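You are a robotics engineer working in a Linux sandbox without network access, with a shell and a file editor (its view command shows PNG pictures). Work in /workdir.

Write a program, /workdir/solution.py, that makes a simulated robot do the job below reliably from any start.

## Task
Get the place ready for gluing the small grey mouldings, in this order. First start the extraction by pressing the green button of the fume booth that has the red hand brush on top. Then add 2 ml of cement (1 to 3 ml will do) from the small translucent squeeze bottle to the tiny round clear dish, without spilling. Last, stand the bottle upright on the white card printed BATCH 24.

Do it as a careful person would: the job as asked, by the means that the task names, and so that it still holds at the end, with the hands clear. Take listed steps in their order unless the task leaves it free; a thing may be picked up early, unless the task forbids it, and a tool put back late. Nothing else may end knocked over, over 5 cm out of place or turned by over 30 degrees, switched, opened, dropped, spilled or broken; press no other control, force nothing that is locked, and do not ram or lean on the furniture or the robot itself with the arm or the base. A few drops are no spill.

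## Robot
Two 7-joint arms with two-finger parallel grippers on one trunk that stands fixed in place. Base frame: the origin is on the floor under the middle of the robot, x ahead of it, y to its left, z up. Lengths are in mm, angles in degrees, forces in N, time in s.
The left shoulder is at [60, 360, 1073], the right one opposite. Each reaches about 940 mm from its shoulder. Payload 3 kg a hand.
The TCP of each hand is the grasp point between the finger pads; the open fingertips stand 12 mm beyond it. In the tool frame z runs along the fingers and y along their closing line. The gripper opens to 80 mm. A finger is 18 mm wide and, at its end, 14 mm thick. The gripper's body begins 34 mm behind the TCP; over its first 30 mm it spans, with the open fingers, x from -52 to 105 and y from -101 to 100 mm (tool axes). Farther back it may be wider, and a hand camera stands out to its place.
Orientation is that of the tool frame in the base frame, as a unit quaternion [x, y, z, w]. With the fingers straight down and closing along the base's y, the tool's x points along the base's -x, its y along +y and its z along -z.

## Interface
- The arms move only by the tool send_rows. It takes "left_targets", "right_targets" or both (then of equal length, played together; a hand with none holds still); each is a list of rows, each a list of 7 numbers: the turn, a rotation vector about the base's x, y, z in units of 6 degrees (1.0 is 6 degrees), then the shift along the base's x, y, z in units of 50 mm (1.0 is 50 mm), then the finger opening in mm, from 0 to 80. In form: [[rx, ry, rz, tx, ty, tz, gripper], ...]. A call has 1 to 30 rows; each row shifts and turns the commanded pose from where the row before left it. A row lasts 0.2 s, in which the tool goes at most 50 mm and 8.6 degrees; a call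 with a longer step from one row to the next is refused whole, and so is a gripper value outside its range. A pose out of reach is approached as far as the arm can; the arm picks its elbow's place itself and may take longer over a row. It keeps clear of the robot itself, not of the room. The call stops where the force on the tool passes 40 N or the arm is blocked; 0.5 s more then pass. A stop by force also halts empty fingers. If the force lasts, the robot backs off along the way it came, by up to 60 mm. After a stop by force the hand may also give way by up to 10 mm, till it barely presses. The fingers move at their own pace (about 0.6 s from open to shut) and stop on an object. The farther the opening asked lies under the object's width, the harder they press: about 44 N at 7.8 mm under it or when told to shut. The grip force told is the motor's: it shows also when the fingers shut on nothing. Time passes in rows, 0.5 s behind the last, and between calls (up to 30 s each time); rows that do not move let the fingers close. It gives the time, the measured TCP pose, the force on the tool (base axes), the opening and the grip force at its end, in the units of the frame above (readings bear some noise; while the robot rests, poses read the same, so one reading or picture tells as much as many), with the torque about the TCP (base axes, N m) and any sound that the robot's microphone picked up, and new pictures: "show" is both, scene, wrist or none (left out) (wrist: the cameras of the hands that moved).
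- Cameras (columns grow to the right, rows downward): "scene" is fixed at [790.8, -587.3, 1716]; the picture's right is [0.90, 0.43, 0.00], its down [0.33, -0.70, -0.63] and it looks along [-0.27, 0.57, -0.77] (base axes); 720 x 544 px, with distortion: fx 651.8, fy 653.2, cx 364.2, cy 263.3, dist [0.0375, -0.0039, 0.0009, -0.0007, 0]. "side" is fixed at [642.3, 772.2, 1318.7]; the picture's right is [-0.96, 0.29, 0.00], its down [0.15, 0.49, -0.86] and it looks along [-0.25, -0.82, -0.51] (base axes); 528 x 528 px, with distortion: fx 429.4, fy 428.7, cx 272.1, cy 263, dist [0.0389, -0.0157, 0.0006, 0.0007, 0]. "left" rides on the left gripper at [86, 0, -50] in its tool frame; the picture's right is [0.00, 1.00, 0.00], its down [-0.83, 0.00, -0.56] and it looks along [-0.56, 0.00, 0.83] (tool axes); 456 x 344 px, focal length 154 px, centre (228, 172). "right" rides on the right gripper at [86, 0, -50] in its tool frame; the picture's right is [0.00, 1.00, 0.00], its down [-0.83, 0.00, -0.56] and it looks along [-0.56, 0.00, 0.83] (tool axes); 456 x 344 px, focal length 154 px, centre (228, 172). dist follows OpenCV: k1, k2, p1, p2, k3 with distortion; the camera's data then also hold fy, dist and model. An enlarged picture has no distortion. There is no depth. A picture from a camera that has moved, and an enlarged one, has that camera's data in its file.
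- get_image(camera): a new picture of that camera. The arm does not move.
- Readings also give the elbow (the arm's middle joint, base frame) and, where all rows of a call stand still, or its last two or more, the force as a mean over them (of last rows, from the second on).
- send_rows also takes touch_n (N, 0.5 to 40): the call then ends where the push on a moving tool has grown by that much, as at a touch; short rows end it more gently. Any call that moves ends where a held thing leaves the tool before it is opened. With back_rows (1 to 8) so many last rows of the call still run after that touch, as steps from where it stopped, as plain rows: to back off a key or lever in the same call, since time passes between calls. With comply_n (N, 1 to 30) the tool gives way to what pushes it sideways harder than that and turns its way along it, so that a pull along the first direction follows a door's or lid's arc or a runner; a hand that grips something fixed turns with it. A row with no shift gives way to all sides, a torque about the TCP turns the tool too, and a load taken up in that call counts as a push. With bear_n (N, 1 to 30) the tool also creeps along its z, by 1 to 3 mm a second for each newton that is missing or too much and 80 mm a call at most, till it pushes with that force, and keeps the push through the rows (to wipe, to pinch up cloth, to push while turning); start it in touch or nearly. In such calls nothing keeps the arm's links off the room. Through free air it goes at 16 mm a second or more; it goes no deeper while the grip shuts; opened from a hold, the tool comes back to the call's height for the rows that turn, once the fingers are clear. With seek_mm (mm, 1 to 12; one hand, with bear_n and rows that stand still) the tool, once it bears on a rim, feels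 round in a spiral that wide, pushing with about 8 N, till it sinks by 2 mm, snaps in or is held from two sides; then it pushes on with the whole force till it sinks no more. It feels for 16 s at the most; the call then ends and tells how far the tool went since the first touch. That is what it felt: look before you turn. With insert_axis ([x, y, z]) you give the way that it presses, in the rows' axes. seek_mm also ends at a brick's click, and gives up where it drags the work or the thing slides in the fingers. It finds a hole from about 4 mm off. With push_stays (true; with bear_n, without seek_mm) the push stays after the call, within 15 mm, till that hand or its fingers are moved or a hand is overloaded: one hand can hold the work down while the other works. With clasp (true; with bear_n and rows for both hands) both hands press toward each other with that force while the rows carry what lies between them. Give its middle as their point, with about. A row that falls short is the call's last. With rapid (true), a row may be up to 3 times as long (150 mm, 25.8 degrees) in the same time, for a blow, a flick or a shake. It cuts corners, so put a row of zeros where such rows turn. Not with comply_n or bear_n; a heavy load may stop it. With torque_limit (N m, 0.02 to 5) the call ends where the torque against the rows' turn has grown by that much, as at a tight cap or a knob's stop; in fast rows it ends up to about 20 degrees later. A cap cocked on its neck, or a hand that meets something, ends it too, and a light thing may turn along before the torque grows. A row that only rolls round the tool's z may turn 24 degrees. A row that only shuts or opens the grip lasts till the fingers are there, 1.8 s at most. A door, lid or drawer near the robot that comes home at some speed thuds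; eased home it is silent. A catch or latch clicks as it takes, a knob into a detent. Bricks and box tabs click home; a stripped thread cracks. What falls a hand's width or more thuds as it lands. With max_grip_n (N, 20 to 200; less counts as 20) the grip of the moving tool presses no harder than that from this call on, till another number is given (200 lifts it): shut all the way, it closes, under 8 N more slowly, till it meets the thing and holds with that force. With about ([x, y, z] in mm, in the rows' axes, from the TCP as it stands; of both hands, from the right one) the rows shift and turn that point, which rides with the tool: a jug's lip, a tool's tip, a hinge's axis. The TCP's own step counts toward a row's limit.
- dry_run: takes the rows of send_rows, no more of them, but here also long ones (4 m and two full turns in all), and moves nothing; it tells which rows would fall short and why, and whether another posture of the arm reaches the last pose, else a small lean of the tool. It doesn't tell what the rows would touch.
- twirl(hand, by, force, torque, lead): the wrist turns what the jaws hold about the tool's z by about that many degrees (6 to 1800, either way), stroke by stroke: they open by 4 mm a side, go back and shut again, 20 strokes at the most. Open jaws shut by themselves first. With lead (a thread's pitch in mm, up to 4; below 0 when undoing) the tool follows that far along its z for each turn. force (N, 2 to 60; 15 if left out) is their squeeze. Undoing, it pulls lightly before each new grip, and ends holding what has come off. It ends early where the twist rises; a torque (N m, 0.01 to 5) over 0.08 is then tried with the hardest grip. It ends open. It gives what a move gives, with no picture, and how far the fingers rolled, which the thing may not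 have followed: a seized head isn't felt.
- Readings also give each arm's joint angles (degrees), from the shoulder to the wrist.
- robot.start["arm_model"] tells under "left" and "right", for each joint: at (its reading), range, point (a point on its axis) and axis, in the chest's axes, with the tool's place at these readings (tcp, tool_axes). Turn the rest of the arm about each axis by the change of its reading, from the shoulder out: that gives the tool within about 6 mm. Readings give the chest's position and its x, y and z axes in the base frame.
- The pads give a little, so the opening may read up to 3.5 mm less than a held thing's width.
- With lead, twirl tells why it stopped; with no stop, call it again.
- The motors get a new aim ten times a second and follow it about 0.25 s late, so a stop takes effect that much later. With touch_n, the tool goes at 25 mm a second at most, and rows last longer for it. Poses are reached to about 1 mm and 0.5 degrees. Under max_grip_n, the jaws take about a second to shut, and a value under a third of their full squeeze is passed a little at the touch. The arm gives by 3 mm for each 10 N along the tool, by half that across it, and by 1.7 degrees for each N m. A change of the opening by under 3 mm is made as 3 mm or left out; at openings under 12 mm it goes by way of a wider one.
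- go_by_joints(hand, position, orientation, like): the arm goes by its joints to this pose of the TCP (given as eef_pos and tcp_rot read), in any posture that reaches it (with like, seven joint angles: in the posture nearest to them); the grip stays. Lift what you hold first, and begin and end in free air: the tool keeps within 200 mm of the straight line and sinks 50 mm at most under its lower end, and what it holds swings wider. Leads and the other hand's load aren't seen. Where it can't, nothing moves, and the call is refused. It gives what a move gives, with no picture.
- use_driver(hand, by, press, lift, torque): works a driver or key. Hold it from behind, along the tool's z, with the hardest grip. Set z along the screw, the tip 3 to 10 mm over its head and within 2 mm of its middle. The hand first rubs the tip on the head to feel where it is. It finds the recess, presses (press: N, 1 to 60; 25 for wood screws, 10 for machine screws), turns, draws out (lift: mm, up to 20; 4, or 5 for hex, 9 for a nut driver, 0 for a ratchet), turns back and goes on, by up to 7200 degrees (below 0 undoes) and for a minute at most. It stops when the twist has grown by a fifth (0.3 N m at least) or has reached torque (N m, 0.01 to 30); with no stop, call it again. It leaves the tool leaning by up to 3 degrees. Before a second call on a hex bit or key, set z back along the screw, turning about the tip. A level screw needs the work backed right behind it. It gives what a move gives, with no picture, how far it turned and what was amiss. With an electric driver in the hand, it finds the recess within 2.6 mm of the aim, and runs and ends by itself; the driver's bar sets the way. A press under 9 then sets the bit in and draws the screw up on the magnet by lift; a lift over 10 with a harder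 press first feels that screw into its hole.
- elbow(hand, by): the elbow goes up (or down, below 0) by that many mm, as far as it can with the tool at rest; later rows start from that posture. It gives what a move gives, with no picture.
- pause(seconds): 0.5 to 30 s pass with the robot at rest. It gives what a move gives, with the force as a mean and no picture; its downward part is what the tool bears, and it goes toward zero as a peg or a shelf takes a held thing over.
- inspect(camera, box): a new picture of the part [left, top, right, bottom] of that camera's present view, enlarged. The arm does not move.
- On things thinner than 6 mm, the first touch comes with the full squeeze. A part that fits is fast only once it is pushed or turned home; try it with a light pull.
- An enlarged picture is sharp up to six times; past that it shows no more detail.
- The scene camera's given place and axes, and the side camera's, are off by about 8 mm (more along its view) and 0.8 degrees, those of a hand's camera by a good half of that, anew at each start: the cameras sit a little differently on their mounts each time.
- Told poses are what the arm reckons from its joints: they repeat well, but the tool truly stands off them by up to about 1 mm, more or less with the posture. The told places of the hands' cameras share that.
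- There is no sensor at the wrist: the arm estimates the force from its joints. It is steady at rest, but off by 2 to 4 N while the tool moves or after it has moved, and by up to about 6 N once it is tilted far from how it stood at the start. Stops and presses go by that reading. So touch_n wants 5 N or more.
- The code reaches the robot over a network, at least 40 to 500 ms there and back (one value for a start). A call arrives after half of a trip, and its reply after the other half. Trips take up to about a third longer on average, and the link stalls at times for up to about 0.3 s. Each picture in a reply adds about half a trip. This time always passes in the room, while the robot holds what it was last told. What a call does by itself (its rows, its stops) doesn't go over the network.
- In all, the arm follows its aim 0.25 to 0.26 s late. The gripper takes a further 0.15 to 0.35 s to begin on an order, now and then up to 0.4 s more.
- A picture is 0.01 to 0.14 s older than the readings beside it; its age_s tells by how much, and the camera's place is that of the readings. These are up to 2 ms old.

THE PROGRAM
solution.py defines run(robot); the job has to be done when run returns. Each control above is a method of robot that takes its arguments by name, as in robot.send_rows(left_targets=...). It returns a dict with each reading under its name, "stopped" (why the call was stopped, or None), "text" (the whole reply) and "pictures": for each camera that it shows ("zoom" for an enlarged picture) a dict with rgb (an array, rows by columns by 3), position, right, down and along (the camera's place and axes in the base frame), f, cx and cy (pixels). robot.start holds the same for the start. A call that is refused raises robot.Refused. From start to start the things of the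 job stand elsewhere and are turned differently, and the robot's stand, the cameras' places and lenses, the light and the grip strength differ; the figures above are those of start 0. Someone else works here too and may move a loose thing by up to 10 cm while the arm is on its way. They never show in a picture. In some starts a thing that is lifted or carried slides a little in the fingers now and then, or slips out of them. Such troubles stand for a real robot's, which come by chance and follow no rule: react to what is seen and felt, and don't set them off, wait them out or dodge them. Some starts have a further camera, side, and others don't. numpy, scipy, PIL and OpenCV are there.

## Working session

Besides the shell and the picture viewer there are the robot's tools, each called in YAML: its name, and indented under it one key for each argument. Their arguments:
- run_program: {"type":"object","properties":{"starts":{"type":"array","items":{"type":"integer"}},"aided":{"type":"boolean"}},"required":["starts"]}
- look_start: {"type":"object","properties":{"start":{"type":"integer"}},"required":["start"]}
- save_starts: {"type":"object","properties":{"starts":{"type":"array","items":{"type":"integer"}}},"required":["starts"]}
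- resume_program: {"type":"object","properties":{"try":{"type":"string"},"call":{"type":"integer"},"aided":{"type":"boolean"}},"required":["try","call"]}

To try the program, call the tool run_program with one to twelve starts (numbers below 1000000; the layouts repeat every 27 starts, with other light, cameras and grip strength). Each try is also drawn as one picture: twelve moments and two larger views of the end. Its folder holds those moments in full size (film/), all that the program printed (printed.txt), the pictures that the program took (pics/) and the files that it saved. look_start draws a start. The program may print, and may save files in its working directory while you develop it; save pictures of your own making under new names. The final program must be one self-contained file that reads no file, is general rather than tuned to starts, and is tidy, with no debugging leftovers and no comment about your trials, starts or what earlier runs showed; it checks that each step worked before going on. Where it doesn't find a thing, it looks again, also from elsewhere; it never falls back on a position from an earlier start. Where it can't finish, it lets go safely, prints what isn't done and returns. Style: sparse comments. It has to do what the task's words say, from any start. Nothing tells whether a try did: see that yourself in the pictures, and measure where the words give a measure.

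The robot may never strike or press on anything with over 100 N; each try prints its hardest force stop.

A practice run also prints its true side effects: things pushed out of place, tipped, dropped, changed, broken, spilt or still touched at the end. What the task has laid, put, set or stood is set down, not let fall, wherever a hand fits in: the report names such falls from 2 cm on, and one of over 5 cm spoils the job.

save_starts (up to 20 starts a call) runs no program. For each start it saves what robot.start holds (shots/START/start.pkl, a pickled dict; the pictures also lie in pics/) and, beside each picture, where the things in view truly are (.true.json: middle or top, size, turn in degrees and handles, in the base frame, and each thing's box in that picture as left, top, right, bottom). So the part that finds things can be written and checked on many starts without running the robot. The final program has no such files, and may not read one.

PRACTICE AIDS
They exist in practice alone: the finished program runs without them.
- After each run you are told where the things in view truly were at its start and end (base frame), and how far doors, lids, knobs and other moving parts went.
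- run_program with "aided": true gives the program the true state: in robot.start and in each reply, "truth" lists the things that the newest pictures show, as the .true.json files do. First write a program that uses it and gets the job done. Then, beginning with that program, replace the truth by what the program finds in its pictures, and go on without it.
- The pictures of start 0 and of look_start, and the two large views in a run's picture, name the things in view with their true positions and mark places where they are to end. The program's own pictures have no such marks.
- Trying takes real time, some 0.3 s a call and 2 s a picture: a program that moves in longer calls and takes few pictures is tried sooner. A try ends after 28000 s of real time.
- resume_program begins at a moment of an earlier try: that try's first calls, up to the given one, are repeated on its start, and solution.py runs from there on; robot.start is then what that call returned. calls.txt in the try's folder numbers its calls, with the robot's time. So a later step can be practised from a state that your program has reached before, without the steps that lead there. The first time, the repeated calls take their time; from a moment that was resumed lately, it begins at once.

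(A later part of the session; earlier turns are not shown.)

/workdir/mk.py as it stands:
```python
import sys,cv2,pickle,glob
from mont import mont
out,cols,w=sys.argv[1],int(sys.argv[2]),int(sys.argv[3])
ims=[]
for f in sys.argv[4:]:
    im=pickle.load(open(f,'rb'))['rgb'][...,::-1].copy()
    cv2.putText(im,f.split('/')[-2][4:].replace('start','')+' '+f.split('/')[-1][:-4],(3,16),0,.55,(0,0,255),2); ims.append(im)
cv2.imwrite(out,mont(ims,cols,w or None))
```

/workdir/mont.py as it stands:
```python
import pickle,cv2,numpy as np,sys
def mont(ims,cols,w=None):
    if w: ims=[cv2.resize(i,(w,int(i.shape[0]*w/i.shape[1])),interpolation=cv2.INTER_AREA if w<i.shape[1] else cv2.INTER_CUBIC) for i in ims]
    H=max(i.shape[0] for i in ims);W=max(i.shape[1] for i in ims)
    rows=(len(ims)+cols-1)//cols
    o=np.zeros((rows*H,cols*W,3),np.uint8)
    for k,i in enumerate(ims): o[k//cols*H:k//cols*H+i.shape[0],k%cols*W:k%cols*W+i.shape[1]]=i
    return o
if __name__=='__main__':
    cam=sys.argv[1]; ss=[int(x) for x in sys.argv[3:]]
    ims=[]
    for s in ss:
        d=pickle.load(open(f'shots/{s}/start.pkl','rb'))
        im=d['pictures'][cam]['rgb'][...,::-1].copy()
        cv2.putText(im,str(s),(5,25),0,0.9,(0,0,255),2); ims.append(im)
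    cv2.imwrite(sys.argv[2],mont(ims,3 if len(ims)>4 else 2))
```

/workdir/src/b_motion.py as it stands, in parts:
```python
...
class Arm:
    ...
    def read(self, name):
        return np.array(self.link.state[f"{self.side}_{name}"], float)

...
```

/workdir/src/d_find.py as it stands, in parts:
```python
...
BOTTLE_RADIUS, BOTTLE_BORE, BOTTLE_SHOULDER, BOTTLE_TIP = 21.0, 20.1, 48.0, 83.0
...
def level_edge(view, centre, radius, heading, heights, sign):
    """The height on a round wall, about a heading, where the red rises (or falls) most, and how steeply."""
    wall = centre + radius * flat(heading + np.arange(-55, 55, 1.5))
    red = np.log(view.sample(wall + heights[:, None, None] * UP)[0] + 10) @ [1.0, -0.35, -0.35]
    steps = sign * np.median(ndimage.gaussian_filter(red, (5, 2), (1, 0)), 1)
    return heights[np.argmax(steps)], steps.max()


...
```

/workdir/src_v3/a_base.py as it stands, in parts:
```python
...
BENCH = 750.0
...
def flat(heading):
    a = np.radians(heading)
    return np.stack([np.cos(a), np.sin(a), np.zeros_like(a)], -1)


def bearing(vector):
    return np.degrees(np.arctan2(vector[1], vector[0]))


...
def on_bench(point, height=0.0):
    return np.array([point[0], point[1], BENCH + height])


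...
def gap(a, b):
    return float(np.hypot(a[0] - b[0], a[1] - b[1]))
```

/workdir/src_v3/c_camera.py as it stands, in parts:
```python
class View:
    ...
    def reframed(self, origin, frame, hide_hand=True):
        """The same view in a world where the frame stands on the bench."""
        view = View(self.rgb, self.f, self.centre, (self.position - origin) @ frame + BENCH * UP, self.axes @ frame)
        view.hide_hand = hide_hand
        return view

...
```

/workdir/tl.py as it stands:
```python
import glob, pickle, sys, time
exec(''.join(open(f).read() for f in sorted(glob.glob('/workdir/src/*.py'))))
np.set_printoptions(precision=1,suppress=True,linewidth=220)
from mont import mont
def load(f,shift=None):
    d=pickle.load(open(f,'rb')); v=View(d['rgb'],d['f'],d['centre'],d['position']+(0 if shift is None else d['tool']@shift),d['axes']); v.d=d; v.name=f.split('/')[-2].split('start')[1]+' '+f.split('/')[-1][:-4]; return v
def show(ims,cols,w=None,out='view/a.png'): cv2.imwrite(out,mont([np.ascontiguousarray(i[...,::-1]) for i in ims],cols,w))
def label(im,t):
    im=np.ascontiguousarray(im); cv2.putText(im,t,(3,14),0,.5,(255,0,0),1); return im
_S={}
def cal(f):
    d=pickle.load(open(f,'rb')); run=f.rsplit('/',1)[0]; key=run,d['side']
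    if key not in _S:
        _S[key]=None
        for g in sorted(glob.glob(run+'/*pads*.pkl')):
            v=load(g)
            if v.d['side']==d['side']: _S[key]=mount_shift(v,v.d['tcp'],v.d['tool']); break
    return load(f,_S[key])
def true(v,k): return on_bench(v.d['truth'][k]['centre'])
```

run_program:
  starts: [114,121,122,123,124,125,126,127]
  aided: true

```text
start 114: the program ran to its end; ended at 164 s after 98 calls; force stops 0; side effects: none; picture: runs/048_start114/film.png
truly, at the start (base frame, mm): green start button of the left fume booth middle [894.0, -363.0, 898.0], slid to -0.0 (shut 0.0, open 4.0); squeeze bottle of plastic cement middle [597.0, 59.0, 791.0], turned 99.0 degrees; clear cement dish middle [785.0, 255.0, 753.0], turned 41.0 degrees; batch card middle [363.0, 234.0, 751.0], turned 28.0 degrees; plain-headed moulding middle [700.0, 127.0, 754.0], turned -65.0 degrees; sheet of paper with paint spots middle [958.0, 255.0, 1060.0], its own corners [[904.0, 306.0, 1060.0], [912.0, 197.0, 1060.0], [1012.0, 204.0, 1060.0], [1004.0, 313.0, 1060.0]], 100% lying open; plate moulding middle [844.0, 167.0, 752.0], turned -30.0 degrees; plate moulding middle [845.0, 149.0, 752.0], turned 80.0 degrees; square yellow-rimmed tray middle [726.0, 463.0, 760.0], turned -87.0 degrees; plain-headed moulding middle [861.0, 201.0, 754.0], turned 30.0 degrees; plain-headed moulding middle [850.0, 131.0, 754.0], turned 110.0 degrees; plate moulding middle [858.0, 158.0, 752.0], turned -80.0 degrees; crumpled tape scrap middle [807.0, 36.0, 753.0], turned -125.0 degrees; black-headed moulding middle [880.0, 206.0, 754.0], turned -170.0 degrees; blue dispensing needle middle [798.0, 18.0, 753.0], turned -148.0 degrees; crumpled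 tape scrap middle [825.0, 26.0, 753.0], turned -40.0 degrees
truly, at the end (base frame, mm): green start button of the left fume booth middle [894.0, -363.0, 898.0], slid to -0.0 (shut 0.0, open 4.0); squeeze bottle of plastic cement middle [361.0, 235.0, 794.0], turned -51.0 degrees; clear cement dish middle [785.0, 255.0, 753.0], turned 41.0 degrees; batch card middle [363.0, 234.0, 751.0], turned 28.0 degrees
truly, parts that move: green start button of the left fume booth slides from 0 (shut) to 4 (open) mm: -0 at the start, -0 to 4 on the way, -0 at the end; red stop button of the left fume booth slides from 0 (shut) to 4 (open) mm: -0 at the start, -0 to -0 on the way, -0 at the end; fan speed knob of the left fume booth turns from 0 (shut) to 120 (open) degrees: 0 at the start, 0 to 0 on the way, 0 at the end; thumb key of the lighter slides from 0 (shut) to 5 (open) mm: -0 at the start, -0 to -0 on the way, -0 at the end
survey| 42 b 0.61 e0.9 | 48 c 0.77 e0.9 | 55 d 0.76 e0.7 | 62 b 0.42 e1.3 | .17.5 ..........99 d 0.78 e0.6 | 
DOSE h-315 l8 cover 98.4 t98.9 L 4.6| (11.2) .21.1 t98.6 L 7.7| given 1.92/0.33| .........145 c 0.75 e1.5 | ..touch -0.6| .160 b 0.39 e0.6 | Done: the extraction is on, about 1.9 ml were added, and the bottle stands on the card.

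start 121: the program ran to its end; ended at 244 s after 142 calls; force stops 0; side effects: none; picture: runs/048_start121/film.png
truly, at the start (base frame, mm): green start button of the left fume booth middle [844.0, -263.0, 898.0], slid to -0.0 (shut 0.0, open 4.0); squeeze bottle of plastic cement middle [596.0, 289.0, 791.0], turned -151.0 degrees; clear cement dish middle [507.0, 90.0, 753.0], turned -92.0 degrees; batch card middle [387.0, 335.0, 751.0], turned 67.0 degrees; red stop button of the left fume booth middle [844.0, -269.0, 985.0], slid to -0.0 (shut 0.0, open 4.0); cone peg middle [586.0, 154.0, 752.0], turned 150.0 degrees; cone peg middle [602.0, 151.0, 752.0], turned 160.0 degrees; plain-headed moulding middle [650.0, 227.0, 754.0], turned -65.0 degrees; cone peg middle [632.0, 158.0, 752.0], turned -120.0 degrees; cone peg middle [586.0, 123.0, 752.0], turned 70.0 degrees; cone peg middle [607.0, 131.0, 752.0], turned 25.0 degrees; cone peg middle [630.0, 142.0, 752.0], turned 110.0 degrees; big blue parts bin middle [639.0, -357.0, 790.0], turned -95.0 degrees; cone peg middle [609.0, 113.0, 752.0], turned -140.0 degrees; cone peg middle [682.0, 77.0, 752.0], turned 50.0 degrees; sheet of paper with paint spots middle [908.0, 355.0, 1060.0], its own corners [[854.0, 406.0, 1060.0], [862.0, 296.0, 1060.0], [962.0, 303.0, 1060.0], [954.0, 413.0, 1060.0]], 100% lying open
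truly, at the end (base frame, mm): green start button of the left fume booth middle [844.0, -263.0, 898.0], slid to -0.0 (shut 0.0, open 4.0); squeeze bottle of plastic cement middle [386.0, 336.0, 794.0], turned -100.0 degrees; clear cement dish middle [507.0, 90.0, 753.0], turned -92.0 degrees; batch card middle [387.0, 335.0, 751.0], turned 67.0 degrees
truly, parts that move: green start button of the left fume booth slides from 0 (shut) to 4 (open) mm: -0 at the start, -0 to 3.7 on the way, -0 at the end; red stop button of the left fume booth slides from 0 (shut) to 4 (open) mm: -0 at the start, -0 to -0 on the way, -0 at the end; fan speed knob of the left fume booth turns from 0 (shut) to 120 (open) degrees: 0 at the start, 0 to 0 on the way, 0 at the end
survey| 44 b 0.56 e1.0 | 48 c 0.73 e0.5 | 56 d 0.76 e0.7 | 62 b 0.33 e1.0 | .17.6 h18.5 p66 [-52.3   0.2  22.9]|ASIDE| touch 1.8| .80 b 0.38 e0.9 | 82 b 0.36 e0.8 | .17.6 .........115 d 0.70 e0.3 | 
DOSE h120 l0 cover 98.4 t98.9 L 5.2| (14.7) 21.3 (11.8) .21.1 t98.7 L 5.1| (11.5) .20.9 t99.3 L 6.9| (11.2) h3.8 p65 [-36.5   0.2  18.2]|20.8 given 1.05/1.82| ....177 d 0.68 e0.2 | 
DOSE h105 l0 cover 98.4 t99.8 L 6.8| (11.3) .21.1 t99.6 L 8.1| given 1.86/2.54| .........224 c 0.68 e0.7 | ..touch 0.3| .240 b 0.38 e0.3 | Done: the extraction is on, about 1.9 ml were added, and the bottle stands on the card.

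start 122: the program ran to its end; ended at 228 s after 121 calls; force stops 0; side effects: none; picture: runs/048_start122/film.png
truly, at the start (base frame, mm): green start button of the left fume booth middle [844.0, -163.0, 898.0], slid to -0.0 (shut 0.0, open 4.0); squeeze bottle of plastic cement middle [585.0, 164.0, 791.0], turned 124.0 degrees; clear cement dish middle [649.0, 461.0, 753.0], turned 143.0 degrees; batch card middle [388.0, 247.0, 751.0], turned 77.0 degrees; sheet of paper with paint spots middle [908.0, 455.0, 1060.0], its own corners [[854.0, 506.0, 1060.0], [862.0, 396.0, 1060.0], [962.0, 403.0, 1060.0], [954.0, 513.0, 1060.0]], 100% lying open; plain-headed moulding middle [650.0, 327.0, 754.0], turned -65.0 degrees; cone peg middle [606.0, 270.0, 752.0], turned -70.0 degrees; cone peg middle [620.0, 271.0, 752.0], turned 10.0 degrees; cone peg middle [586.0, 254.0, 752.0], turned 150.0 degrees; cone peg middle [602.0, 251.0, 752.0], turned 160.0 degrees; cone peg middle [632.0, 258.0, 752.0], turned -120.0 degrees; cone peg middle [615.0, 245.0, 752.0], turned -10.0 degrees; cone peg middle [594.0, 237.0, 752.0], turned -30.0 degrees; cone peg middle [630.0, 242.0, 752.0], turned 110.0 degrees; cone peg middle [607.0, 231.0, 752.0], turned 25.0 degrees; cone peg middle [586.0, 223.0, 752.0], turned 70.0 degrees
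truly, at the end (base frame, mm): green start button of the left fume booth middle [844.0, -163.0, 898.0], slid to -0.0 (shut 0.0, open 4.0); squeeze bottle of plastic cement middle [387.0, 246.0, 794.0], turned -2.0 degrees; clear cement dish middle [649.0, 461.0, 753.0], turned 143.0 degrees; batch card middle [388.0, 247.0, 751.0], turned 77.0 degrees
truly, parts that move: green start button of the left fume booth slides from 0 (shut) to 4 (open) mm: -0 at the start, -0 to 3.8 on the way, -0 at the end; red stop button of the left fume booth slides from 0 (shut) to 4 (open) mm: -0 at the start, -0 to -0 on the way, -0 at the end; fan speed knob of the left fume booth turns from 0 (shut) to 120 (open) degrees: 0 at the start, 0 to 0 on the way, 0 at the end
survey| 46 b 0.52 e1.2 | 52 c 0.72 e0.8 | 60 d 0.45 e0.8 | 67 b 0.32 e1.9 | .17.2 .......102 d 0.33 e1.3 | 
DOSE h-330 l8 cover 98.1 t98.6 L None| (14.3) 20.3 (10.4) .20.1 t98.8 L None| (10.9) 20.2 (14.8) 20.2 (11.1) .20.1 t99.1 L None| given 2.24/2.24| h4.3 p70 [-37.    0.6  13. ]|.....174 c 0.65 e1.9 | ..touch -0.3| .190 b 0.29 e1.3 d19| 192 b 0.35 e3.0 | h2.9 p66 [-33.6  -0.1  11.7]|20.8 ...208 c 0.67 e1.3 | ..touch -0.2| .224 b 0.35 e1.5 | Done: the extraction is on, about 2.2 ml were added, and the bottle stands on the card.

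start 123: the program ran to its end; ended at 204 s after 110 calls; force stops 0; side effects: none; picture: runs/048_start123/film.png
truly, at the start (base frame, mm): green start button of the left fume booth middle [844.0, -263.0, 898.0], slid to -0.0 (shut 0.0, open 4.0); squeeze bottle of plastic cement middle [520.0, 344.0, 791.0], turned 100.0 degrees; clear cement dish middle [732.0, 264.0, 753.0], turned 100.0 degrees; batch card middle [391.0, 217.0, 751.0], turned -21.0 degrees; plain-headed moulding middle [650.0, 227.0, 754.0], turned -65.0 degrees; cone peg middle [606.0, 170.0, 752.0], turned -70.0 degrees; cone peg middle [586.0, 154.0, 752.0], turned 150.0 degrees; cone peg middle [620.0, 172.0, 752.0], turned 10.0 degrees; cone peg middle [602.0, 151.0, 752.0], turned 160.0 degrees; cone peg middle [632.0, 158.0, 752.0], turned -120.0 degrees; sheet of paper with paint spots middle [908.0, 355.0, 1060.0], its own corners [[854.0, 406.0, 1060.0], [862.0, 297.0, 1060.0], [962.0, 304.0, 1060.0], [954.0, 413.0, 1060.0]], 100% lying open; cone peg middle [594.0, 138.0, 752.0], turned -30.0 degrees; cone peg middle [615.0, 145.0, 752.0], turned -10.0 degrees; cone peg middle [630.0, 142.0, 752.0], turned 110.0 degrees; cone peg middle [607.0, 131.0, 752.0], turned 25.0 degrees; cone peg middle [586.0, 123.0, 752.0], turned 70.0 degrees
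truly, at the end (base frame, mm): green start button of the left fume booth middle [844.0, -263.0, 898.0], slid to -0.0 (shut 0.0, open 4.0); squeeze bottle of plastic cement middle [390.0, 218.0, 794.0], turned 115.0 degrees; clear cement dish middle [732.0, 264.0, 753.0], turned 100.0 degrees; batch card middle [391.0, 217.0, 751.0], turned -21.0 degrees
truly, parts that move: green start button of the left fume booth slides from 0 (shut) to 4 (open) mm: -0 at the start, -0 to 4 on the way, -0 at the end; red stop button of the left fume booth slides from 0 (shut) to 4 (open) mm: -0 at the start, -0 to -0 on the way, -0 at the end; fan speed knob of the left fume booth turns from 0 (shut) to 120 (open) degrees: 0 at the start, 0 to 0 on the way, 0 at the end; thumb key of the lighter slides from 0 (shut) to 5 (open) mm: -0 at the start, -0 to -0 on the way, -0 at the end
survey| 47 b 0.34 e0.7 | 52 c 0.75 e0.7 | 62 d 0.71 e0.4 | 65 b 0.36 e0.4 | .17.5 ........98 d 0.63 e0.8 | 
DOSE h90 l4 cover 98.6 t99.1 L 4.9| (12.2) .17.0 t98.7 L None| (11.6) .17.3 t99.1 L 7.0| (12.4) .16.8 t99.5 L 7.5| given 1.61/1.56| .........183 c 0.64 e1.4 | ..touch 0.4| .200 b 0.38 e0.4 | Done: the extraction is on, about 1.6 ml were added, and the bottle stands on the card.

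start 124: the program ran to its end; ended at 208 s after 114 calls; force stops 0; side effects: none; picture: runs/048_start124/film.png
truly, at the start (base frame, mm): green start button of the left fume booth middle [844.0, -213.0, 898.0], slid to -0.0 (shut 0.0, open 4.0); squeeze bottle of plastic cement middle [603.0, 337.0, 791.0], turned 172.0 degrees; clear cement dish middle [761.0, 370.0, 753.0], turned 127.0 degrees; batch card middle [447.0, 321.0, 751.0], turned -57.0 degrees; red stop button of the left fume booth middle [844.0, -219.0, 985.0], slid to -0.0 (shut 0.0, open 4.0); big blue parts bin middle [639.0, -307.0, 790.0], turned -95.0 degrees; black-headed moulding middle [654.0, -55.0, 754.0], turned 80.0 degrees; black-headed moulding middle [599.0, -5.0, 754.0], turned -160.0 degrees; cone peg middle [586.0, 204.0, 752.0], turned 150.0 degrees; fan speed knob of the left fume booth middle [841.0, -219.0, 820.0], turned to 0.0 degrees (shut 0.0, open 120.0); black-headed moulding middle [706.0, -32.0, 754.0], turned 30.0 degrees; cone peg middle [606.0, 220.0, 752.0], turned -70.0 degrees; black-headed moulding middle [605.0, 17.0, 754.0], turned 150.0 degrees; cone peg middle [602.0, 201.0, 752.0], turned 160.0 degrees; cone peg middle [594.0, 187.0, 752.0], turned -30.0 degrees; cone peg middle [620.0, 221.0, 752.0], turned 10.0 degrees
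truly, at the end (base frame, mm): green start button of the left fume booth middle [844.0, -213.0, 898.0], slid to -0.0 (shut 0.0, open 4.0); squeeze bottle of plastic cement middle [449.0, 322.0, 794.0], turned -173.0 degrees; clear cement dish middle [761.0, 370.0, 753.0], turned 127.0 degrees; batch card middle [447.0, 321.0, 751.0], turned -57.0 degrees
truly, parts that move: green start button of the left fume booth slides from 0 (shut) to 4 (open) mm: -0 at the start, -0 to 3.6 on the way, -0 at the end; red stop button of the left fume booth slides from 0 (shut) to 4 (open) mm: -0 at the start, -0 to -0 on the way, -0 at the end; fan speed knob of the left fume booth turns from 0 (shut) to 120 (open) degrees: 0 at the start, 0 to 0 on the way, 0 at the end
survey| 45 b 0.49 e1.8 | 50 c 0.71 e1.0 | 60 d 0.65 e1.4 | 63 b 0.35 e1.5 | .17.1 ......89 d 0.63 e1.3 | 
DOSE h75 l0 cover 98.4 t98.9 L 4.9| (10.6) .17.4 t98.6 L 5.1| (9.8) .17.1 t98.7 L 5.1| (10.3) .16.8 t99.2 L 6.6| (10.1) .17.4 t99.6 L 7.8| given 1.80/2.31| .........186 c 0.66 e2.1 | ..touch 0.6| .203 b 0.36 e0.8 | Done: the extraction is on, about 1.8 ml were added, and the bottle stands on the card.

start 125: the program ran to its end; ended at 160 s after 98 calls; force stops 0; side effects: none; picture: runs/048_start125/film.png
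truly, at the start (base frame, mm): green start button of the left fume booth middle [844.0, -213.0, 898.0], slid to -0.0 (shut 0.0, open 4.0); squeeze bottle of plastic cement middle [521.0, 411.0, 791.0], turned 35.0 degrees; clear cement dish middle [543.0, 294.0, 753.0], turned -48.0 degrees; batch card middle [513.0, 189.0, 751.0], turned 80.0 degrees; cone peg middle [586.0, 204.0, 752.0], turned 150.0 degrees; cone peg middle [606.0, 220.0, 752.0], turned -70.0 degrees; cone peg middle [602.0, 201.0, 752.0], turned 160.0 degrees; cone peg middle [594.0, 187.0, 752.0], turned -30.0 degrees; cone peg middle [586.0, 173.0, 752.0], turned 70.0 degrees; cone peg middle [620.0, 221.0, 752.0], turned 10.0 degrees; cone peg middle [615.0, 195.0, 752.0], turned -10.0 degrees; cone peg middle [607.0, 181.0, 752.0], turned 25.0 degrees; cone peg middle [632.0, 208.0, 752.0], turned -120.0 degrees; plain-headed moulding middle [650.0, 277.0, 754.0], turned -65.0 degrees; cone peg middle [609.0, 163.0, 752.0], turned -140.0 degrees; cone peg middle [630.0, 192.0, 752.0], turned 110.0 degrees
truly, at the end (base frame, mm): green start button of the left fume booth middle [844.0, -213.0, 898.0], slid to -0.0 (shut 0.0, open 4.0); squeeze bottle of plastic cement middle [514.0, 185.0, 794.0], turned 64.0 degrees; clear cement dish middle [543.0, 294.0, 753.0], turned -48.0 degrees; batch card middle [513.0, 189.0, 751.0], turned 80.0 degrees
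truly, parts that move: green start button of the left fume booth slides from 0 (shut) to 4 (open) mm: -0 at the start, -0 to 3.7 on the way, -0 at the end; red stop button of the left fume booth slides from 0 (shut) to 4 (open) mm: -0 at the start, -0 to -0 on the way, -0 at the end; fan speed knob of the left fume booth turns from 0 (shut) to 120 (open) degrees: 0 at the start, 0 to 0 on the way, 0 at the end
survey| 38 b 0.35 e3.8 | 43 c 0.59 e2.0 | 48 d 0.77 e2.5 | 54 b 0.37 e2.2 | h3.3 p66 [-34.6  -1.2  17.5]|21.3 .......82 d 0.74 e1.1 | 
DOSE h75 l0 cover 98.5 t99.0 L 4.2| (12.9) h2.8 p68 [-36.   -0.8  15.5]|21.1 t98.8 L 5.9| (13.1) h2.7 p68 [-35.9  -0.7  15.6]|21.2 t99.1 L 6.3| (13.4) h2.7 p68 [-35.9  -0.7  15.6]|20.7 t99.3 L 7.6| given 2.11/1.60| ....143 c 0.48 e2.4 | ..touch 0.3| .156 b 0.35 e1.5 | Done: the extraction is on, about 2.1 ml were added, and the bottle stands on the card.

start 126: the program ran to its end; ended at 204 s after 125 calls; force stops 0; side effects: none; picture: runs/048_start126/film.png
truly, at the start (base frame, mm): green start button of the left fume booth middle [844.0, -263.0, 898.0], slid to -0.0 (shut 0.0, open 4.0); squeeze bottle of plastic cement middle [555.0, 85.0, 791.0], turned 77.0 degrees; clear cement dish middle [589.0, 212.0, 753.0], turned 72.0 degrees; batch card middle [321.0, 189.0, 751.0], turned 64.0 degrees; small moulding middle [661.0, 301.0, 752.0], turned -90.0 degrees; plain-headed moulding middle [650.0, 227.0, 754.0], turned -65.0 degrees; small moulding middle [674.0, 283.0, 752.0], turned -40.0 degrees; sheet of paper with paint spots middle [908.0, 355.0, 1060.0], its own corners [[854.0, 406.0, 1060.0], [862.0, 296.0, 1060.0], [962.0, 303.0, 1060.0], [954.0, 413.0, 1060.0]], 100% lying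 open; cone peg middle [606.0, 170.0, 752.0], turned -70.0 degrees; cone peg middle [620.0, 171.0, 752.0], turned 10.0 degrees; cone peg middle [586.0, 154.0, 752.0], turned 150.0 degrees; cone peg middle [602.0, 151.0, 752.0], turned 160.0 degrees; cone peg middle [632.0, 158.0, 752.0], turned -120.0 degrees; cone peg middle [615.0, 145.0, 752.0], turned -10.0 degrees; cone peg middle [630.0, 142.0, 752.0], turned 110.0 degrees; cone peg middle [594.0, 137.0, 752.0], turned -30.0 degrees
truly, at the end (base frame, mm): green start button of the left fume booth middle [844.0, -263.0, 898.0], slid to -0.0 (shut 0.0, open 4.0); squeeze bottle of plastic cement middle [321.0, 189.0, 794.0], turned -42.0 degrees; clear cement dish middle [589.0, 212.0, 753.0], turned 72.0 degrees; batch card middle [321.0, 189.0, 751.0], turned 64.0 degrees
truly, parts that move: green start button of the left fume booth slides from 0 (shut) to 4 (open) mm: -0 at the start, -0 to 4 on the way, -0 at the end; red stop button of the left fume booth slides from 0 (shut) to 4 (open) mm: -0 at the start, -0 to -0 on the way, -0 at the end; fan speed knob of the left fume booth turns from 0 (shut) to 120 (open) degrees: 0 at the start, 0 to 0 on the way, 0 at the end
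survey| 41 b 0.39 e1.8 | 46 c 0.67 e1.2 | 53 d 0.78 e1.3 | 59 b 0.35 e0.9 | .18.7 ...h3.6 p69 [-35.9   0.4  13. ]|...86 d 0.77 e0.6 | 
DOSE h-120 l0 cover 98.9 t99.4 L 3.6| (13.8) .19.1 t99.6 L None| (13.3) .19.5 t100.0 L 5.4| (13.1) .19.4 t100.1 L 6.6| given 1.86/2.14| .......155 c 0.54 e0.7 | ..touch 0.5| .170 b 0.37 e0.5 d17| 171 b 0.41 e1.9 | h2.5 p66 [-34.4   1.1  13. ]|20.0 ...185 c 0.56 e0.5 | ..touch -0.0| .200 b 0.38 e0.9 | Done: the extraction is on, about 1.9 ml were added, and the bottle stands on the card.

start 127: the program ran to its end; ended at 241 s after 142 calls; force stops 0; side effects: none; picture: runs/048_start127/film.png
truly, at the start (base frame, mm): green start button of the left fume booth middle [894.0, -213.0, 898.0], slid to -0.0 (shut 0.0, open 4.0); squeeze bottle of plastic cement middle [615.0, 403.0, 791.0], turned 35.0 degrees; clear cement dish middle [784.0, 274.0, 753.0], turned -176.0 degrees; batch card middle [458.0, 172.0, 751.0], turned -73.0 degrees; plain-headed moulding middle [700.0, 277.0, 754.0], turned -65.0 degrees; cone peg middle [656.0, 220.0, 752.0], turned -70.0 degrees; cone peg middle [636.0, 204.0, 752.0], turned 150.0 degrees; cone peg middle [670.0, 221.0, 752.0], turned 10.0 degrees; cone peg middle [652.0, 201.0, 752.0], turned 160.0 degrees; cone peg middle [644.0, 187.0, 752.0], turned -30.0 degrees; cone peg middle [682.0, 208.0, 752.0], turned -120.0 degrees; cone peg middle [665.0, 195.0, 752.0], turned -10.0 degrees; cone peg middle [636.0, 173.0, 752.0], turned 70.0 degrees; cone peg middle [657.0, 181.0, 752.0], turned 25.0 degrees; cone peg middle [680.0, 192.0, 752.0], turned 110.0 degrees; cone peg middle [659.0, 163.0, 752.0], turned -140.0 degrees
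truly, at the end (base frame, mm): green start button of the left fume booth middle [894.0, -213.0, 898.0], slid to -0.0 (shut 0.0, open 4.0); squeeze bottle of plastic cement middle [457.0, 172.0, 794.0], turned 131.0 degrees; clear cement dish middle [784.0, 274.0, 753.0], turned -176.0 degrees; batch card middle [458.0, 172.0, 751.0], turned -73.0 degrees
truly, parts that move: green start button of the left fume booth slides from 0 (shut) to 4 (open) mm: -0 at the start, -0 to 3.6 on the way, -0 at the end; red stop button of the left fume booth slides from 0 (shut) to 4 (open) mm: -0 at the start, -0 to -0 on the way, -0 at the end; fan speed knob of the left fume booth turns from 0 (shut) to 120 (open) degrees: 0 at the start, 0 to 0 on the way, 0 at the end; thumb key of the lighter slides from 0 (shut) to 5 (open) mm: -0 at the start, -0 to -0 on the way, -0 at the end
survey| 44 b 0.56 e1.1 | 50 c 0.74 e1.4 | 58 d 0.73 e1.0 d8| 62 b 0.28 e0.5 | .19.7 ........90 d 0.74 e0.5 | 
DOSE h75 l0 cover 98.6 t99.1 L 4.4| (6.6) 19.4 (8.1) 19.6 (12.3) .19.8 t98.5 L 4.5| (12.0) .19.7 t99.2 L 4.3| (12.3) .20.2 t99.7 L None| (12.4) .19.8 t100.2 L 8.2| given 2.36/2.76| .....h3.3 p72 [-37.2  -0.2  12. ]|..190 c 0.61 e0.7 | ..touch -0.1| .206 b 0.38 e1.3 d18| 208 b 0.39 e3.2 | h4.0 p66 [-34.4  -0.2  11.3]|20.0 ...222 c 0.69 e0.9 | ..touch 0.1| .237 b 0.40 e0.7 | Done: the extraction is on, about 2.4 ml were added, and the bottle stands on the card.
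```

```bash
cd /workdir && cat > t_fd.py <<'EOF'
from tl import *
import re
for run in sorted(sum([glob.glob(f'runs/{a}_*') for a in sys.argv[1:]],[])):
    out=[]
    for f in sorted(glob.glob(run+'/*_bottle.pkl'),key=lambda f:int(f.split('/')[-1].split('_')[0]))[1:]:
        v=load(f); p=v.d['place']; base=v.d['near'][2]-BENCH
        w=v.reframed(on_bench([0,0],base),np.eye(3))
        h,s=level_edge(w,p,BOTTLE_BORE,bearing(w.position-p),np.arange(8.,44,.1),-1)
        out.append(f"{f.split('/')[-1][:2]}:{h:.1f}({s*1e3:.1f},b{base:.0f},z{w.position[2]-BENCH:.0f},r{gap(w.position,p):.0f})")
    print(run[5:],*out,re.findall(r'given (\S+)\|',open(run+'/printed.txt').read())[-1:])
EOF
python t_fd.py 045 046 048; python mk.py view/a.png 4 400 runs/048_start122/*level.pkl runs/048_start122/*dish.pkl runs/048_start114/*level.pkl runs/046_start111/*level.pkl
```

```text
045_start109 06:24.9(2.3,b0,z175,r111) 38:23.6(3.1,b2,z173,r111) ['1.87']
045_start112 06:24.6(2.9,b0,z170,r108) 35:22.9(2.5,b2,z171,r109) ['2.19']
045_start113 06:24.4(3.2,b0,z175,r111) 38:22.9(2.1,b2,z172,r112) ['2.10']
045_start137 06:24.3(2.9,b0,z174,r109) 30:23.1(2.7,b2,z174,r111) ['1.94']
046_start111 06:24.8(2.9,b0,z165,r102) 32:22.7(1.2,b2,z165,r105) ['1.56']
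046_start114 06:24.8(2.5,b0,z173,r113) 11:25.0(2.6,b0,z170,r111) []
046_start116 06:23.7(3.3,b0,z173,r108) 35:22.5(2.8,b2,z173,r108) ['2.05']
046_start117 06:24.4(2.9,b0,z180,r117) 11:24.3(2.9,b0,z199,r117) 12:24.0(2.9,b0,z180,r116) 35:23.9(1.3,b2,z178,r115) ['1.58']
046_start118 06:24.4(2.9,b0,z179,r108) 34:23.8(3.1,b0,z178,r117) 35:23.8(3.1,b0,z179,r110) 58:22.8(3.8,b2,z180,r114) ['2.30']
046_start119 06:23.7(3.4,b0,z179,r110) 29:22.8(1.4,b2,z178,r107) ['1.54']
046_start120 06:24.2(2.0,b0,z187,r115) 34:28.6(3.1,b2,z185,r116) ['1.67']
046_start122 06:25.3(1.6,b0,z175,r108) 41:21.1(2.4,b2,z176,r106) ['2.21']
048_start114 06:24.8(2.5,b0,z174,r110) 35:23.8(1.5,b2,z173,r114) ['1.92/0.33']
048_start121 06:24.9(3.3,b0,z174,r109) 10:24.4(4.2,b0,z196,r108) 11:24.3(3.2,b0,z176,r109) 50:22.7(2.2,b2,z177,r111) ['1.86/2.54']
048_start122 06:25.4(1.6,b0,z175,r109) 31:23.1(2.3,b2,z175,r118) 32:21.6(2.5,b0,z175,r114) 41:22.8(2.9,b2,z173,r110) ['2.24/2.24']
048_start123 06:24.6(3.5,b0,z173,r111) 37:23.6(1.7,b2,z172,r112) ['1.61/1.56']
048_start124 06:24.8(2.3,b0,z179,r112) 37:23.5(2.5,b2,z178,r112) ['1.80/2.31']
048_start125 06:24.7(2.9,b0,z183,r110) 31:22.8(3.0,b2,z184,r114) ['2.11/1.60']
048_start126 06:24.0(2.7,b0,z169,r107) 34:23.1(3.2,b2,z167,r119) 35:21.2(3.5,b0,z166,r111) 44:23.1(2.8,b2,z166,r106) ['1.86/2.14']
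048_start127 06:24.6(2.8,b0,z170,r112) 38:22.3(3.5,b2,z170,r116) 39:20.1(3.1,b0,z171,r114) 48:22.8(2.8,b2,z169,r108) ['2.36/2.76']
```

View /workdir/view/a.png

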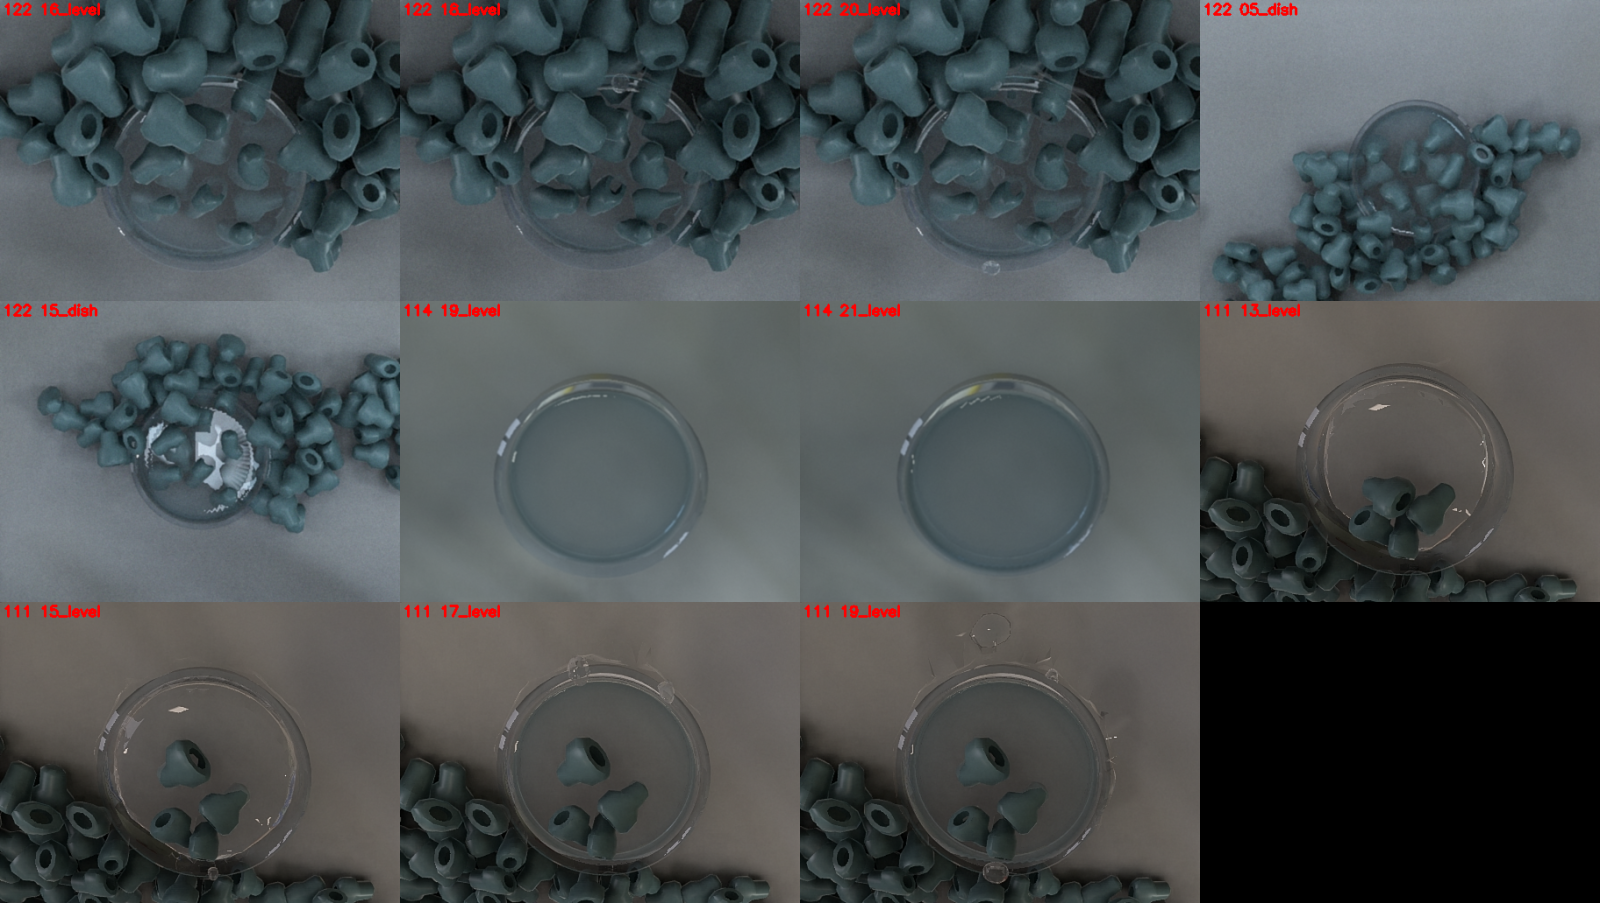

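```bash
cd /workdir && python mk.py view/a.png 4 400 runs/048_start123/06_bottle.pkl runs/048_start123/37_bottle.pkl runs/048_start122/06_bottle.pkl runs/048_start122/41_bottle.pkl runs/048_start114/06_bottle.pkl runs/048_start114/35_bottle.pkl runs/046_start120/06_bottle.pkl runs/046_start120/34_bottle.pkl; python mk.py view/b.png 4 400 runs/046_start122/*level.pkl
```

```text
(no output)
```

View /workdir/view/a.png

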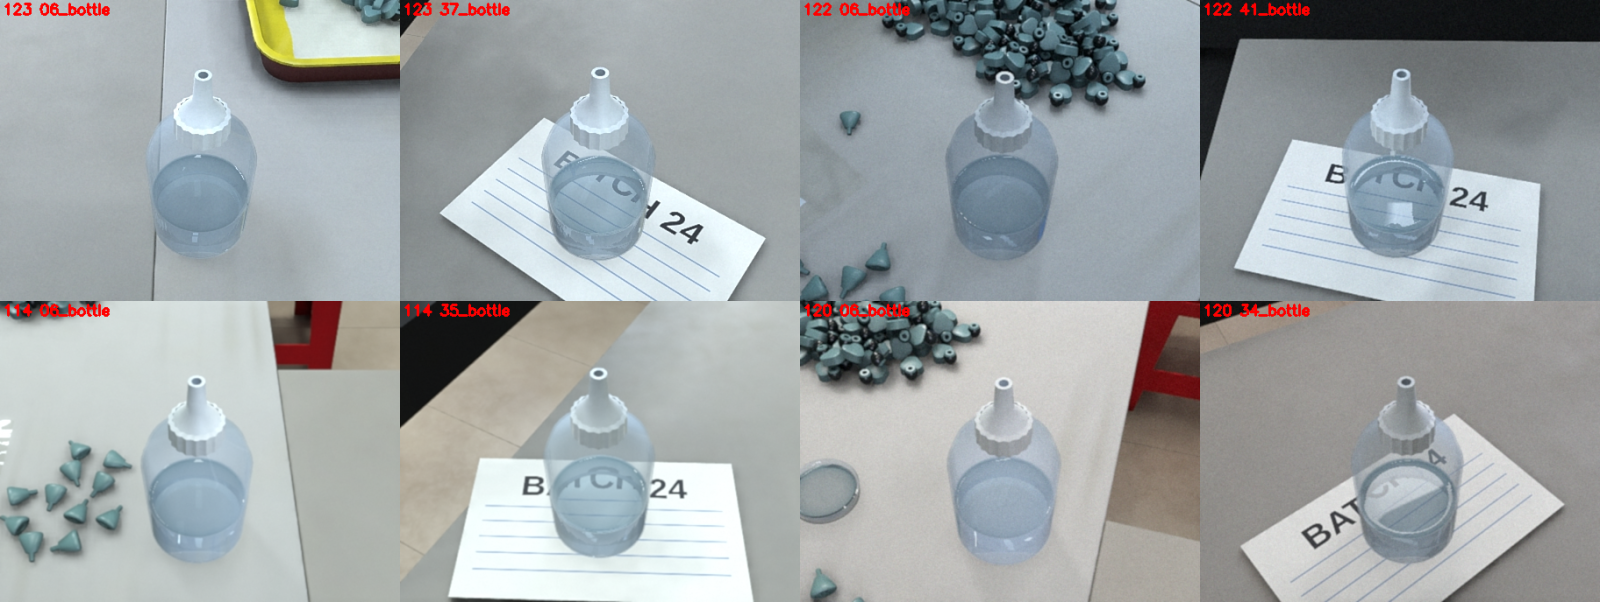

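View /workdir/view/b.png

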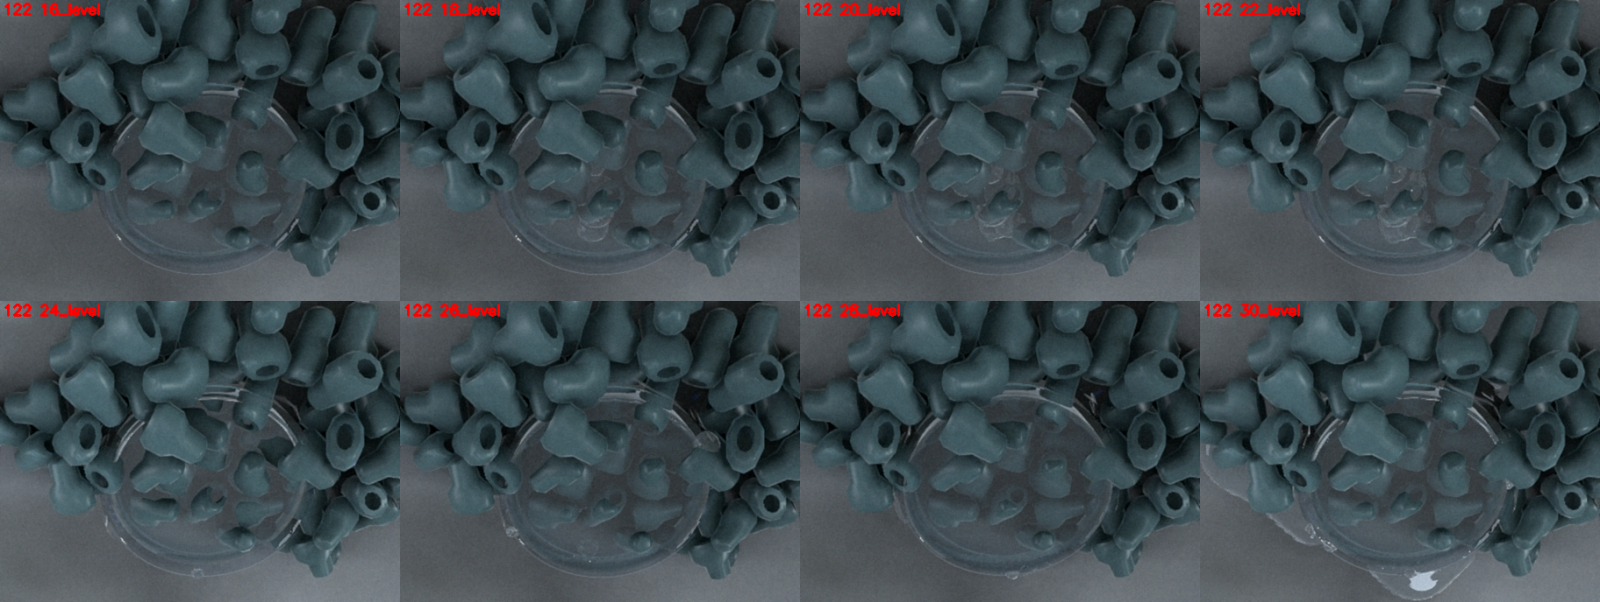

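```bash
cd /workdir && cat > t_sd.py <<'EOF'
from tl import *
for run,lo,hi in (('048_start122',27,32),('048_start126',30,35),('048_start127',34,39),('048_start123',33,38)):
    print(run)
    for f in sorted(glob.glob(f'runs/{run}/*.pkl')):
        n=int(f.split('/')[-1].split('_')[0])
        if lo<=n<=hi:
            d=load(f).d; x,y,z=d['tool'].T; hd=bearing([-y[1],y[0]]); pt=np.degrees(np.arctan2(x[2],-z[2]))
            b=d['truth']['bottle']; c=np.array(d['truth']['card']['centre']); o=np.array(b['centre'])-c
            s=f"{f.split('/')[-1]} tcp{d['tcp']} h{hd:.0f} p{pt:.1f} op{d['opening']:.1f} bottle-card along {o@flat(hd):.1f} side {o@flat(hd+90):.1f} z{b['centre'][2]:.1f}"
            if 'hold' in d: s+=f" hold {d['hold'][0]:.1f} {d['hold'][1]} foot-card {(d['tcp']+d['tool']@d['hold'][1]-c)@flat(hd):.1f}"
            print(' ',s, {k:v for k,v in b.items() if k not in('centre','name','box','size','top','handles')})
EOF
python t_sd.py; grep -n "touch_n" -A4 runs/048_start127/calls.txt | cut -c1-260 | sed -n 6,14p
```

```text
048_start122
  27_card.pkl tcp[465.9 246.9 811.2] h-180 p70.0 op41.0 bottle-card along -79.0 side 1.1 z814.0 {'yaw': -4.0, 'tilt': 0, 'foot_top_z': [772.0, 856.0]}
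  28_hold.pkl tcp[426.7 246.7 811.2] h-180 p70.0 op41.0 bottle-card along -39.0 side 1.1 z814.0 hold 69.8 [-37.    0.7  13.1] foot-card -39.0 {'yaw': -4.0, 'tilt': 1, 'foot_top_z': [772.0, 856.0]}
  29_hold.pkl tcp[385.7 246.7 810.9] h180 p69.6 op41.0 bottle-card along 1.0 side 0.0 z814.0 hold 69.5 [-36.8   0.6  13.5] foot-card 2.2 {'yaw': -4.0, 'tilt': 0, 'foot_top_z': [772.0, 855.0]}
  30_hold.pkl tcp[385.3 246.8 790.9] h-180 p69.6 op41.0 bottle-card along 2.0 side 1.0 z794.0 hold 69.5 [-36.8   0.6  13.6] foot-card 2.7 {'yaw': -4.0, 'tilt': 0, 'foot_top_z': [752.0, 835.0]}
  31_bottle.pkl tcp[485.5 247.2 831.1] h180 p69.6 op80.0 bottle-card along 2.0 side -18.0 z794.0 {'yaw': -7.0, 'tilt': 0, 'foot_top_z': [752.0, 835.0]}
  32_bottle.pkl tcp[486.  265.  827.8] h-180 p66.2 op80.0 bottle-card along 2.0 side -18.0 z794.0 {'yaw': -7.0, 'tilt': 0, 'foot_top_z': [752.0, 835.0]}
048_start126
  30_card.pkl tcp[401.8 189.2 810.4] h-180 p70.2 op41.0 bottle-card along -81.0 side 0.1 z814.0 {'yaw': -47.0, 'tilt': 1, 'foot_top_z': [772.0, 855.0]}
  31_hold.pkl tcp[369.2 188.5 810.1] h180 p70.5 op41.0 bottle-card along -48.0 side 0.9 z813.0 hold 71.3 [-36.6   0.4  12.3] foot-card -48.9 {'yaw': -47.0, 'tilt': 0, 'foot_top_z': [772.0, 855.0]}
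  32_hold.pkl tcp[321.6 188.5 810.8] h180 p71.4 op41.0 bottle-card along -1.0 side -0.0 z814.0 hold 71.0 [-36.1   0.4  12.3] foot-card -0.4 {'yaw': -47.0, 'tilt': 1, 'foot_top_z': [772.0, 856.0]}
  33_hold.pkl tcp[321.9 189.2 790.6] h180 p71.4 op41.0 bottle-card along -1.0 side -0.0 z794.0 hold 71.2 [-36.2   0.3  12. ] foot-card -1.0 {'yaw': -47.0, 'tilt': 1, 'foot_top_z': [752.0, 836.0]}
  34_bottle.pkl tcp[421.9 189.3 831. ] h-180 p71.0 op80.0 bottle-card along 1.0 side 17.0 z794.0 {'yaw': -42.0, 'tilt': 0, 'foot_top_z': [752.0, 835.0]}
  35_bottle.pkl tcp[420.5 173.1 826.9] h180 p66.4 op80.0 bottle-card along 1.0 side 17.0 z794.0 {'yaw': -42.0, 'tilt': 0, 'foot_top_z': [752.0, 835.0]}
048_start127
  34_card.pkl tcp[537.3 174.1 810.9] h180 p71.0 op41.0 bottle-card along -79.0 side -2.0 z814.0 {'yaw': 133.0, 'tilt': 0, 'foot_top_z': [773.0, 856.0]}
  35_hold.pkl tcp[505.2 172.7 810.4] h180 p71.0 op41.0 bottle-card along -47.0 side -1.1 z814.0 hold 71.3 [-36.7  -0.2  12. ] foot-card -47.8 {'yaw': 133.0, 'tilt': 0, 'foot_top_z': [772.0, 855.0]}
  36_hold.pkl tcp[456.8 173.  810.5] h180 p71.0 op41.0 bottle-card along 1.0 side -1.0 z814.0 hold 70.7 [-36.   -0.2  12.4] foot-card 1.3 {'yaw': 133.0, 'tilt': 0, 'foot_top_z': [772.0, 855.0]}
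  37_hold.pkl tcp[458.  173.  790.5] h-180 p70.0 op41.0 bottle-card along -0.0 side -1.0 z794.0 hold 69.7 [-35.9  -0.2  14.2] foot-card 1.1 {'yaw': 133.0, 'tilt': 1, 'foot_top_z': [752.0, 836.0]}
  38_bottle.pkl tcp[557.  172.8 830.6] h-180 p70.0 op79.9 bottle-card along -2.9 side 18.0 z794.0 {'yaw': 133.0, 'tilt': 0, 'foot_top_z': [752.0, 835.0]}
  39_bottle.pkl tcp[560.6 154.  828.1] h180 p66.0 op79.9 bottle-card along -3.0 side 18.0 z794.0 {'yaw': 133.0, 'tilt': 0, 'foot_top_z': [752.0, 835.0]}
048_start123
  33_card.pkl tcp[410.4 139.9 810.3] h105 p66.3 op41.5 bottle-card along -79.6 side 0.5 z814.0 {'yaw': 115.0, 'tilt': 0, 'foot_top_z': [773.0, 856.0]}
  34_hold.pkl tcp[403.3 171.9 810. ] h105 p66.0 op41.5 bottle-card along -47.5 side 0.3 z814.0 hold 66.2 [-34.5   0.2  14.5] foot-card -47.5 {'yaw': 115.0, 'tilt': 0, 'foot_top_z': [773.0, 856.0]}
  35_hold.pkl tcp[389.5 218.1 809.4] h105 p66.3 op41.5 bottle-card along 1.2 side 0.7 z814.0 hold 66.2 [-34.5   0.2  14.5] foot-card 0.9 {'yaw': 115.0, 'tilt': 0, 'foot_top_z': [772.0, 855.0]}
  36_hold.pkl tcp[389.6 218.2 789.8] h105 p66.1 op41.5 bottle-card along 1.2 side 0.7 z794.0 hold 66.2 [-34.5   0.2  14.5] foot-card 0.8 {'yaw': 115.0, 'tilt': 0, 'foot_top_z': [752.0, 835.0]}
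  37_bottle.pkl tcp[415.5 121.  829.8] h105 p66.3 op80.0 bottle-card along 1.2 side 0.7 z794.0 {'yaw': 115.0, 'tilt': 0, 'foot_top_z': [752.0, 835.0]}
```

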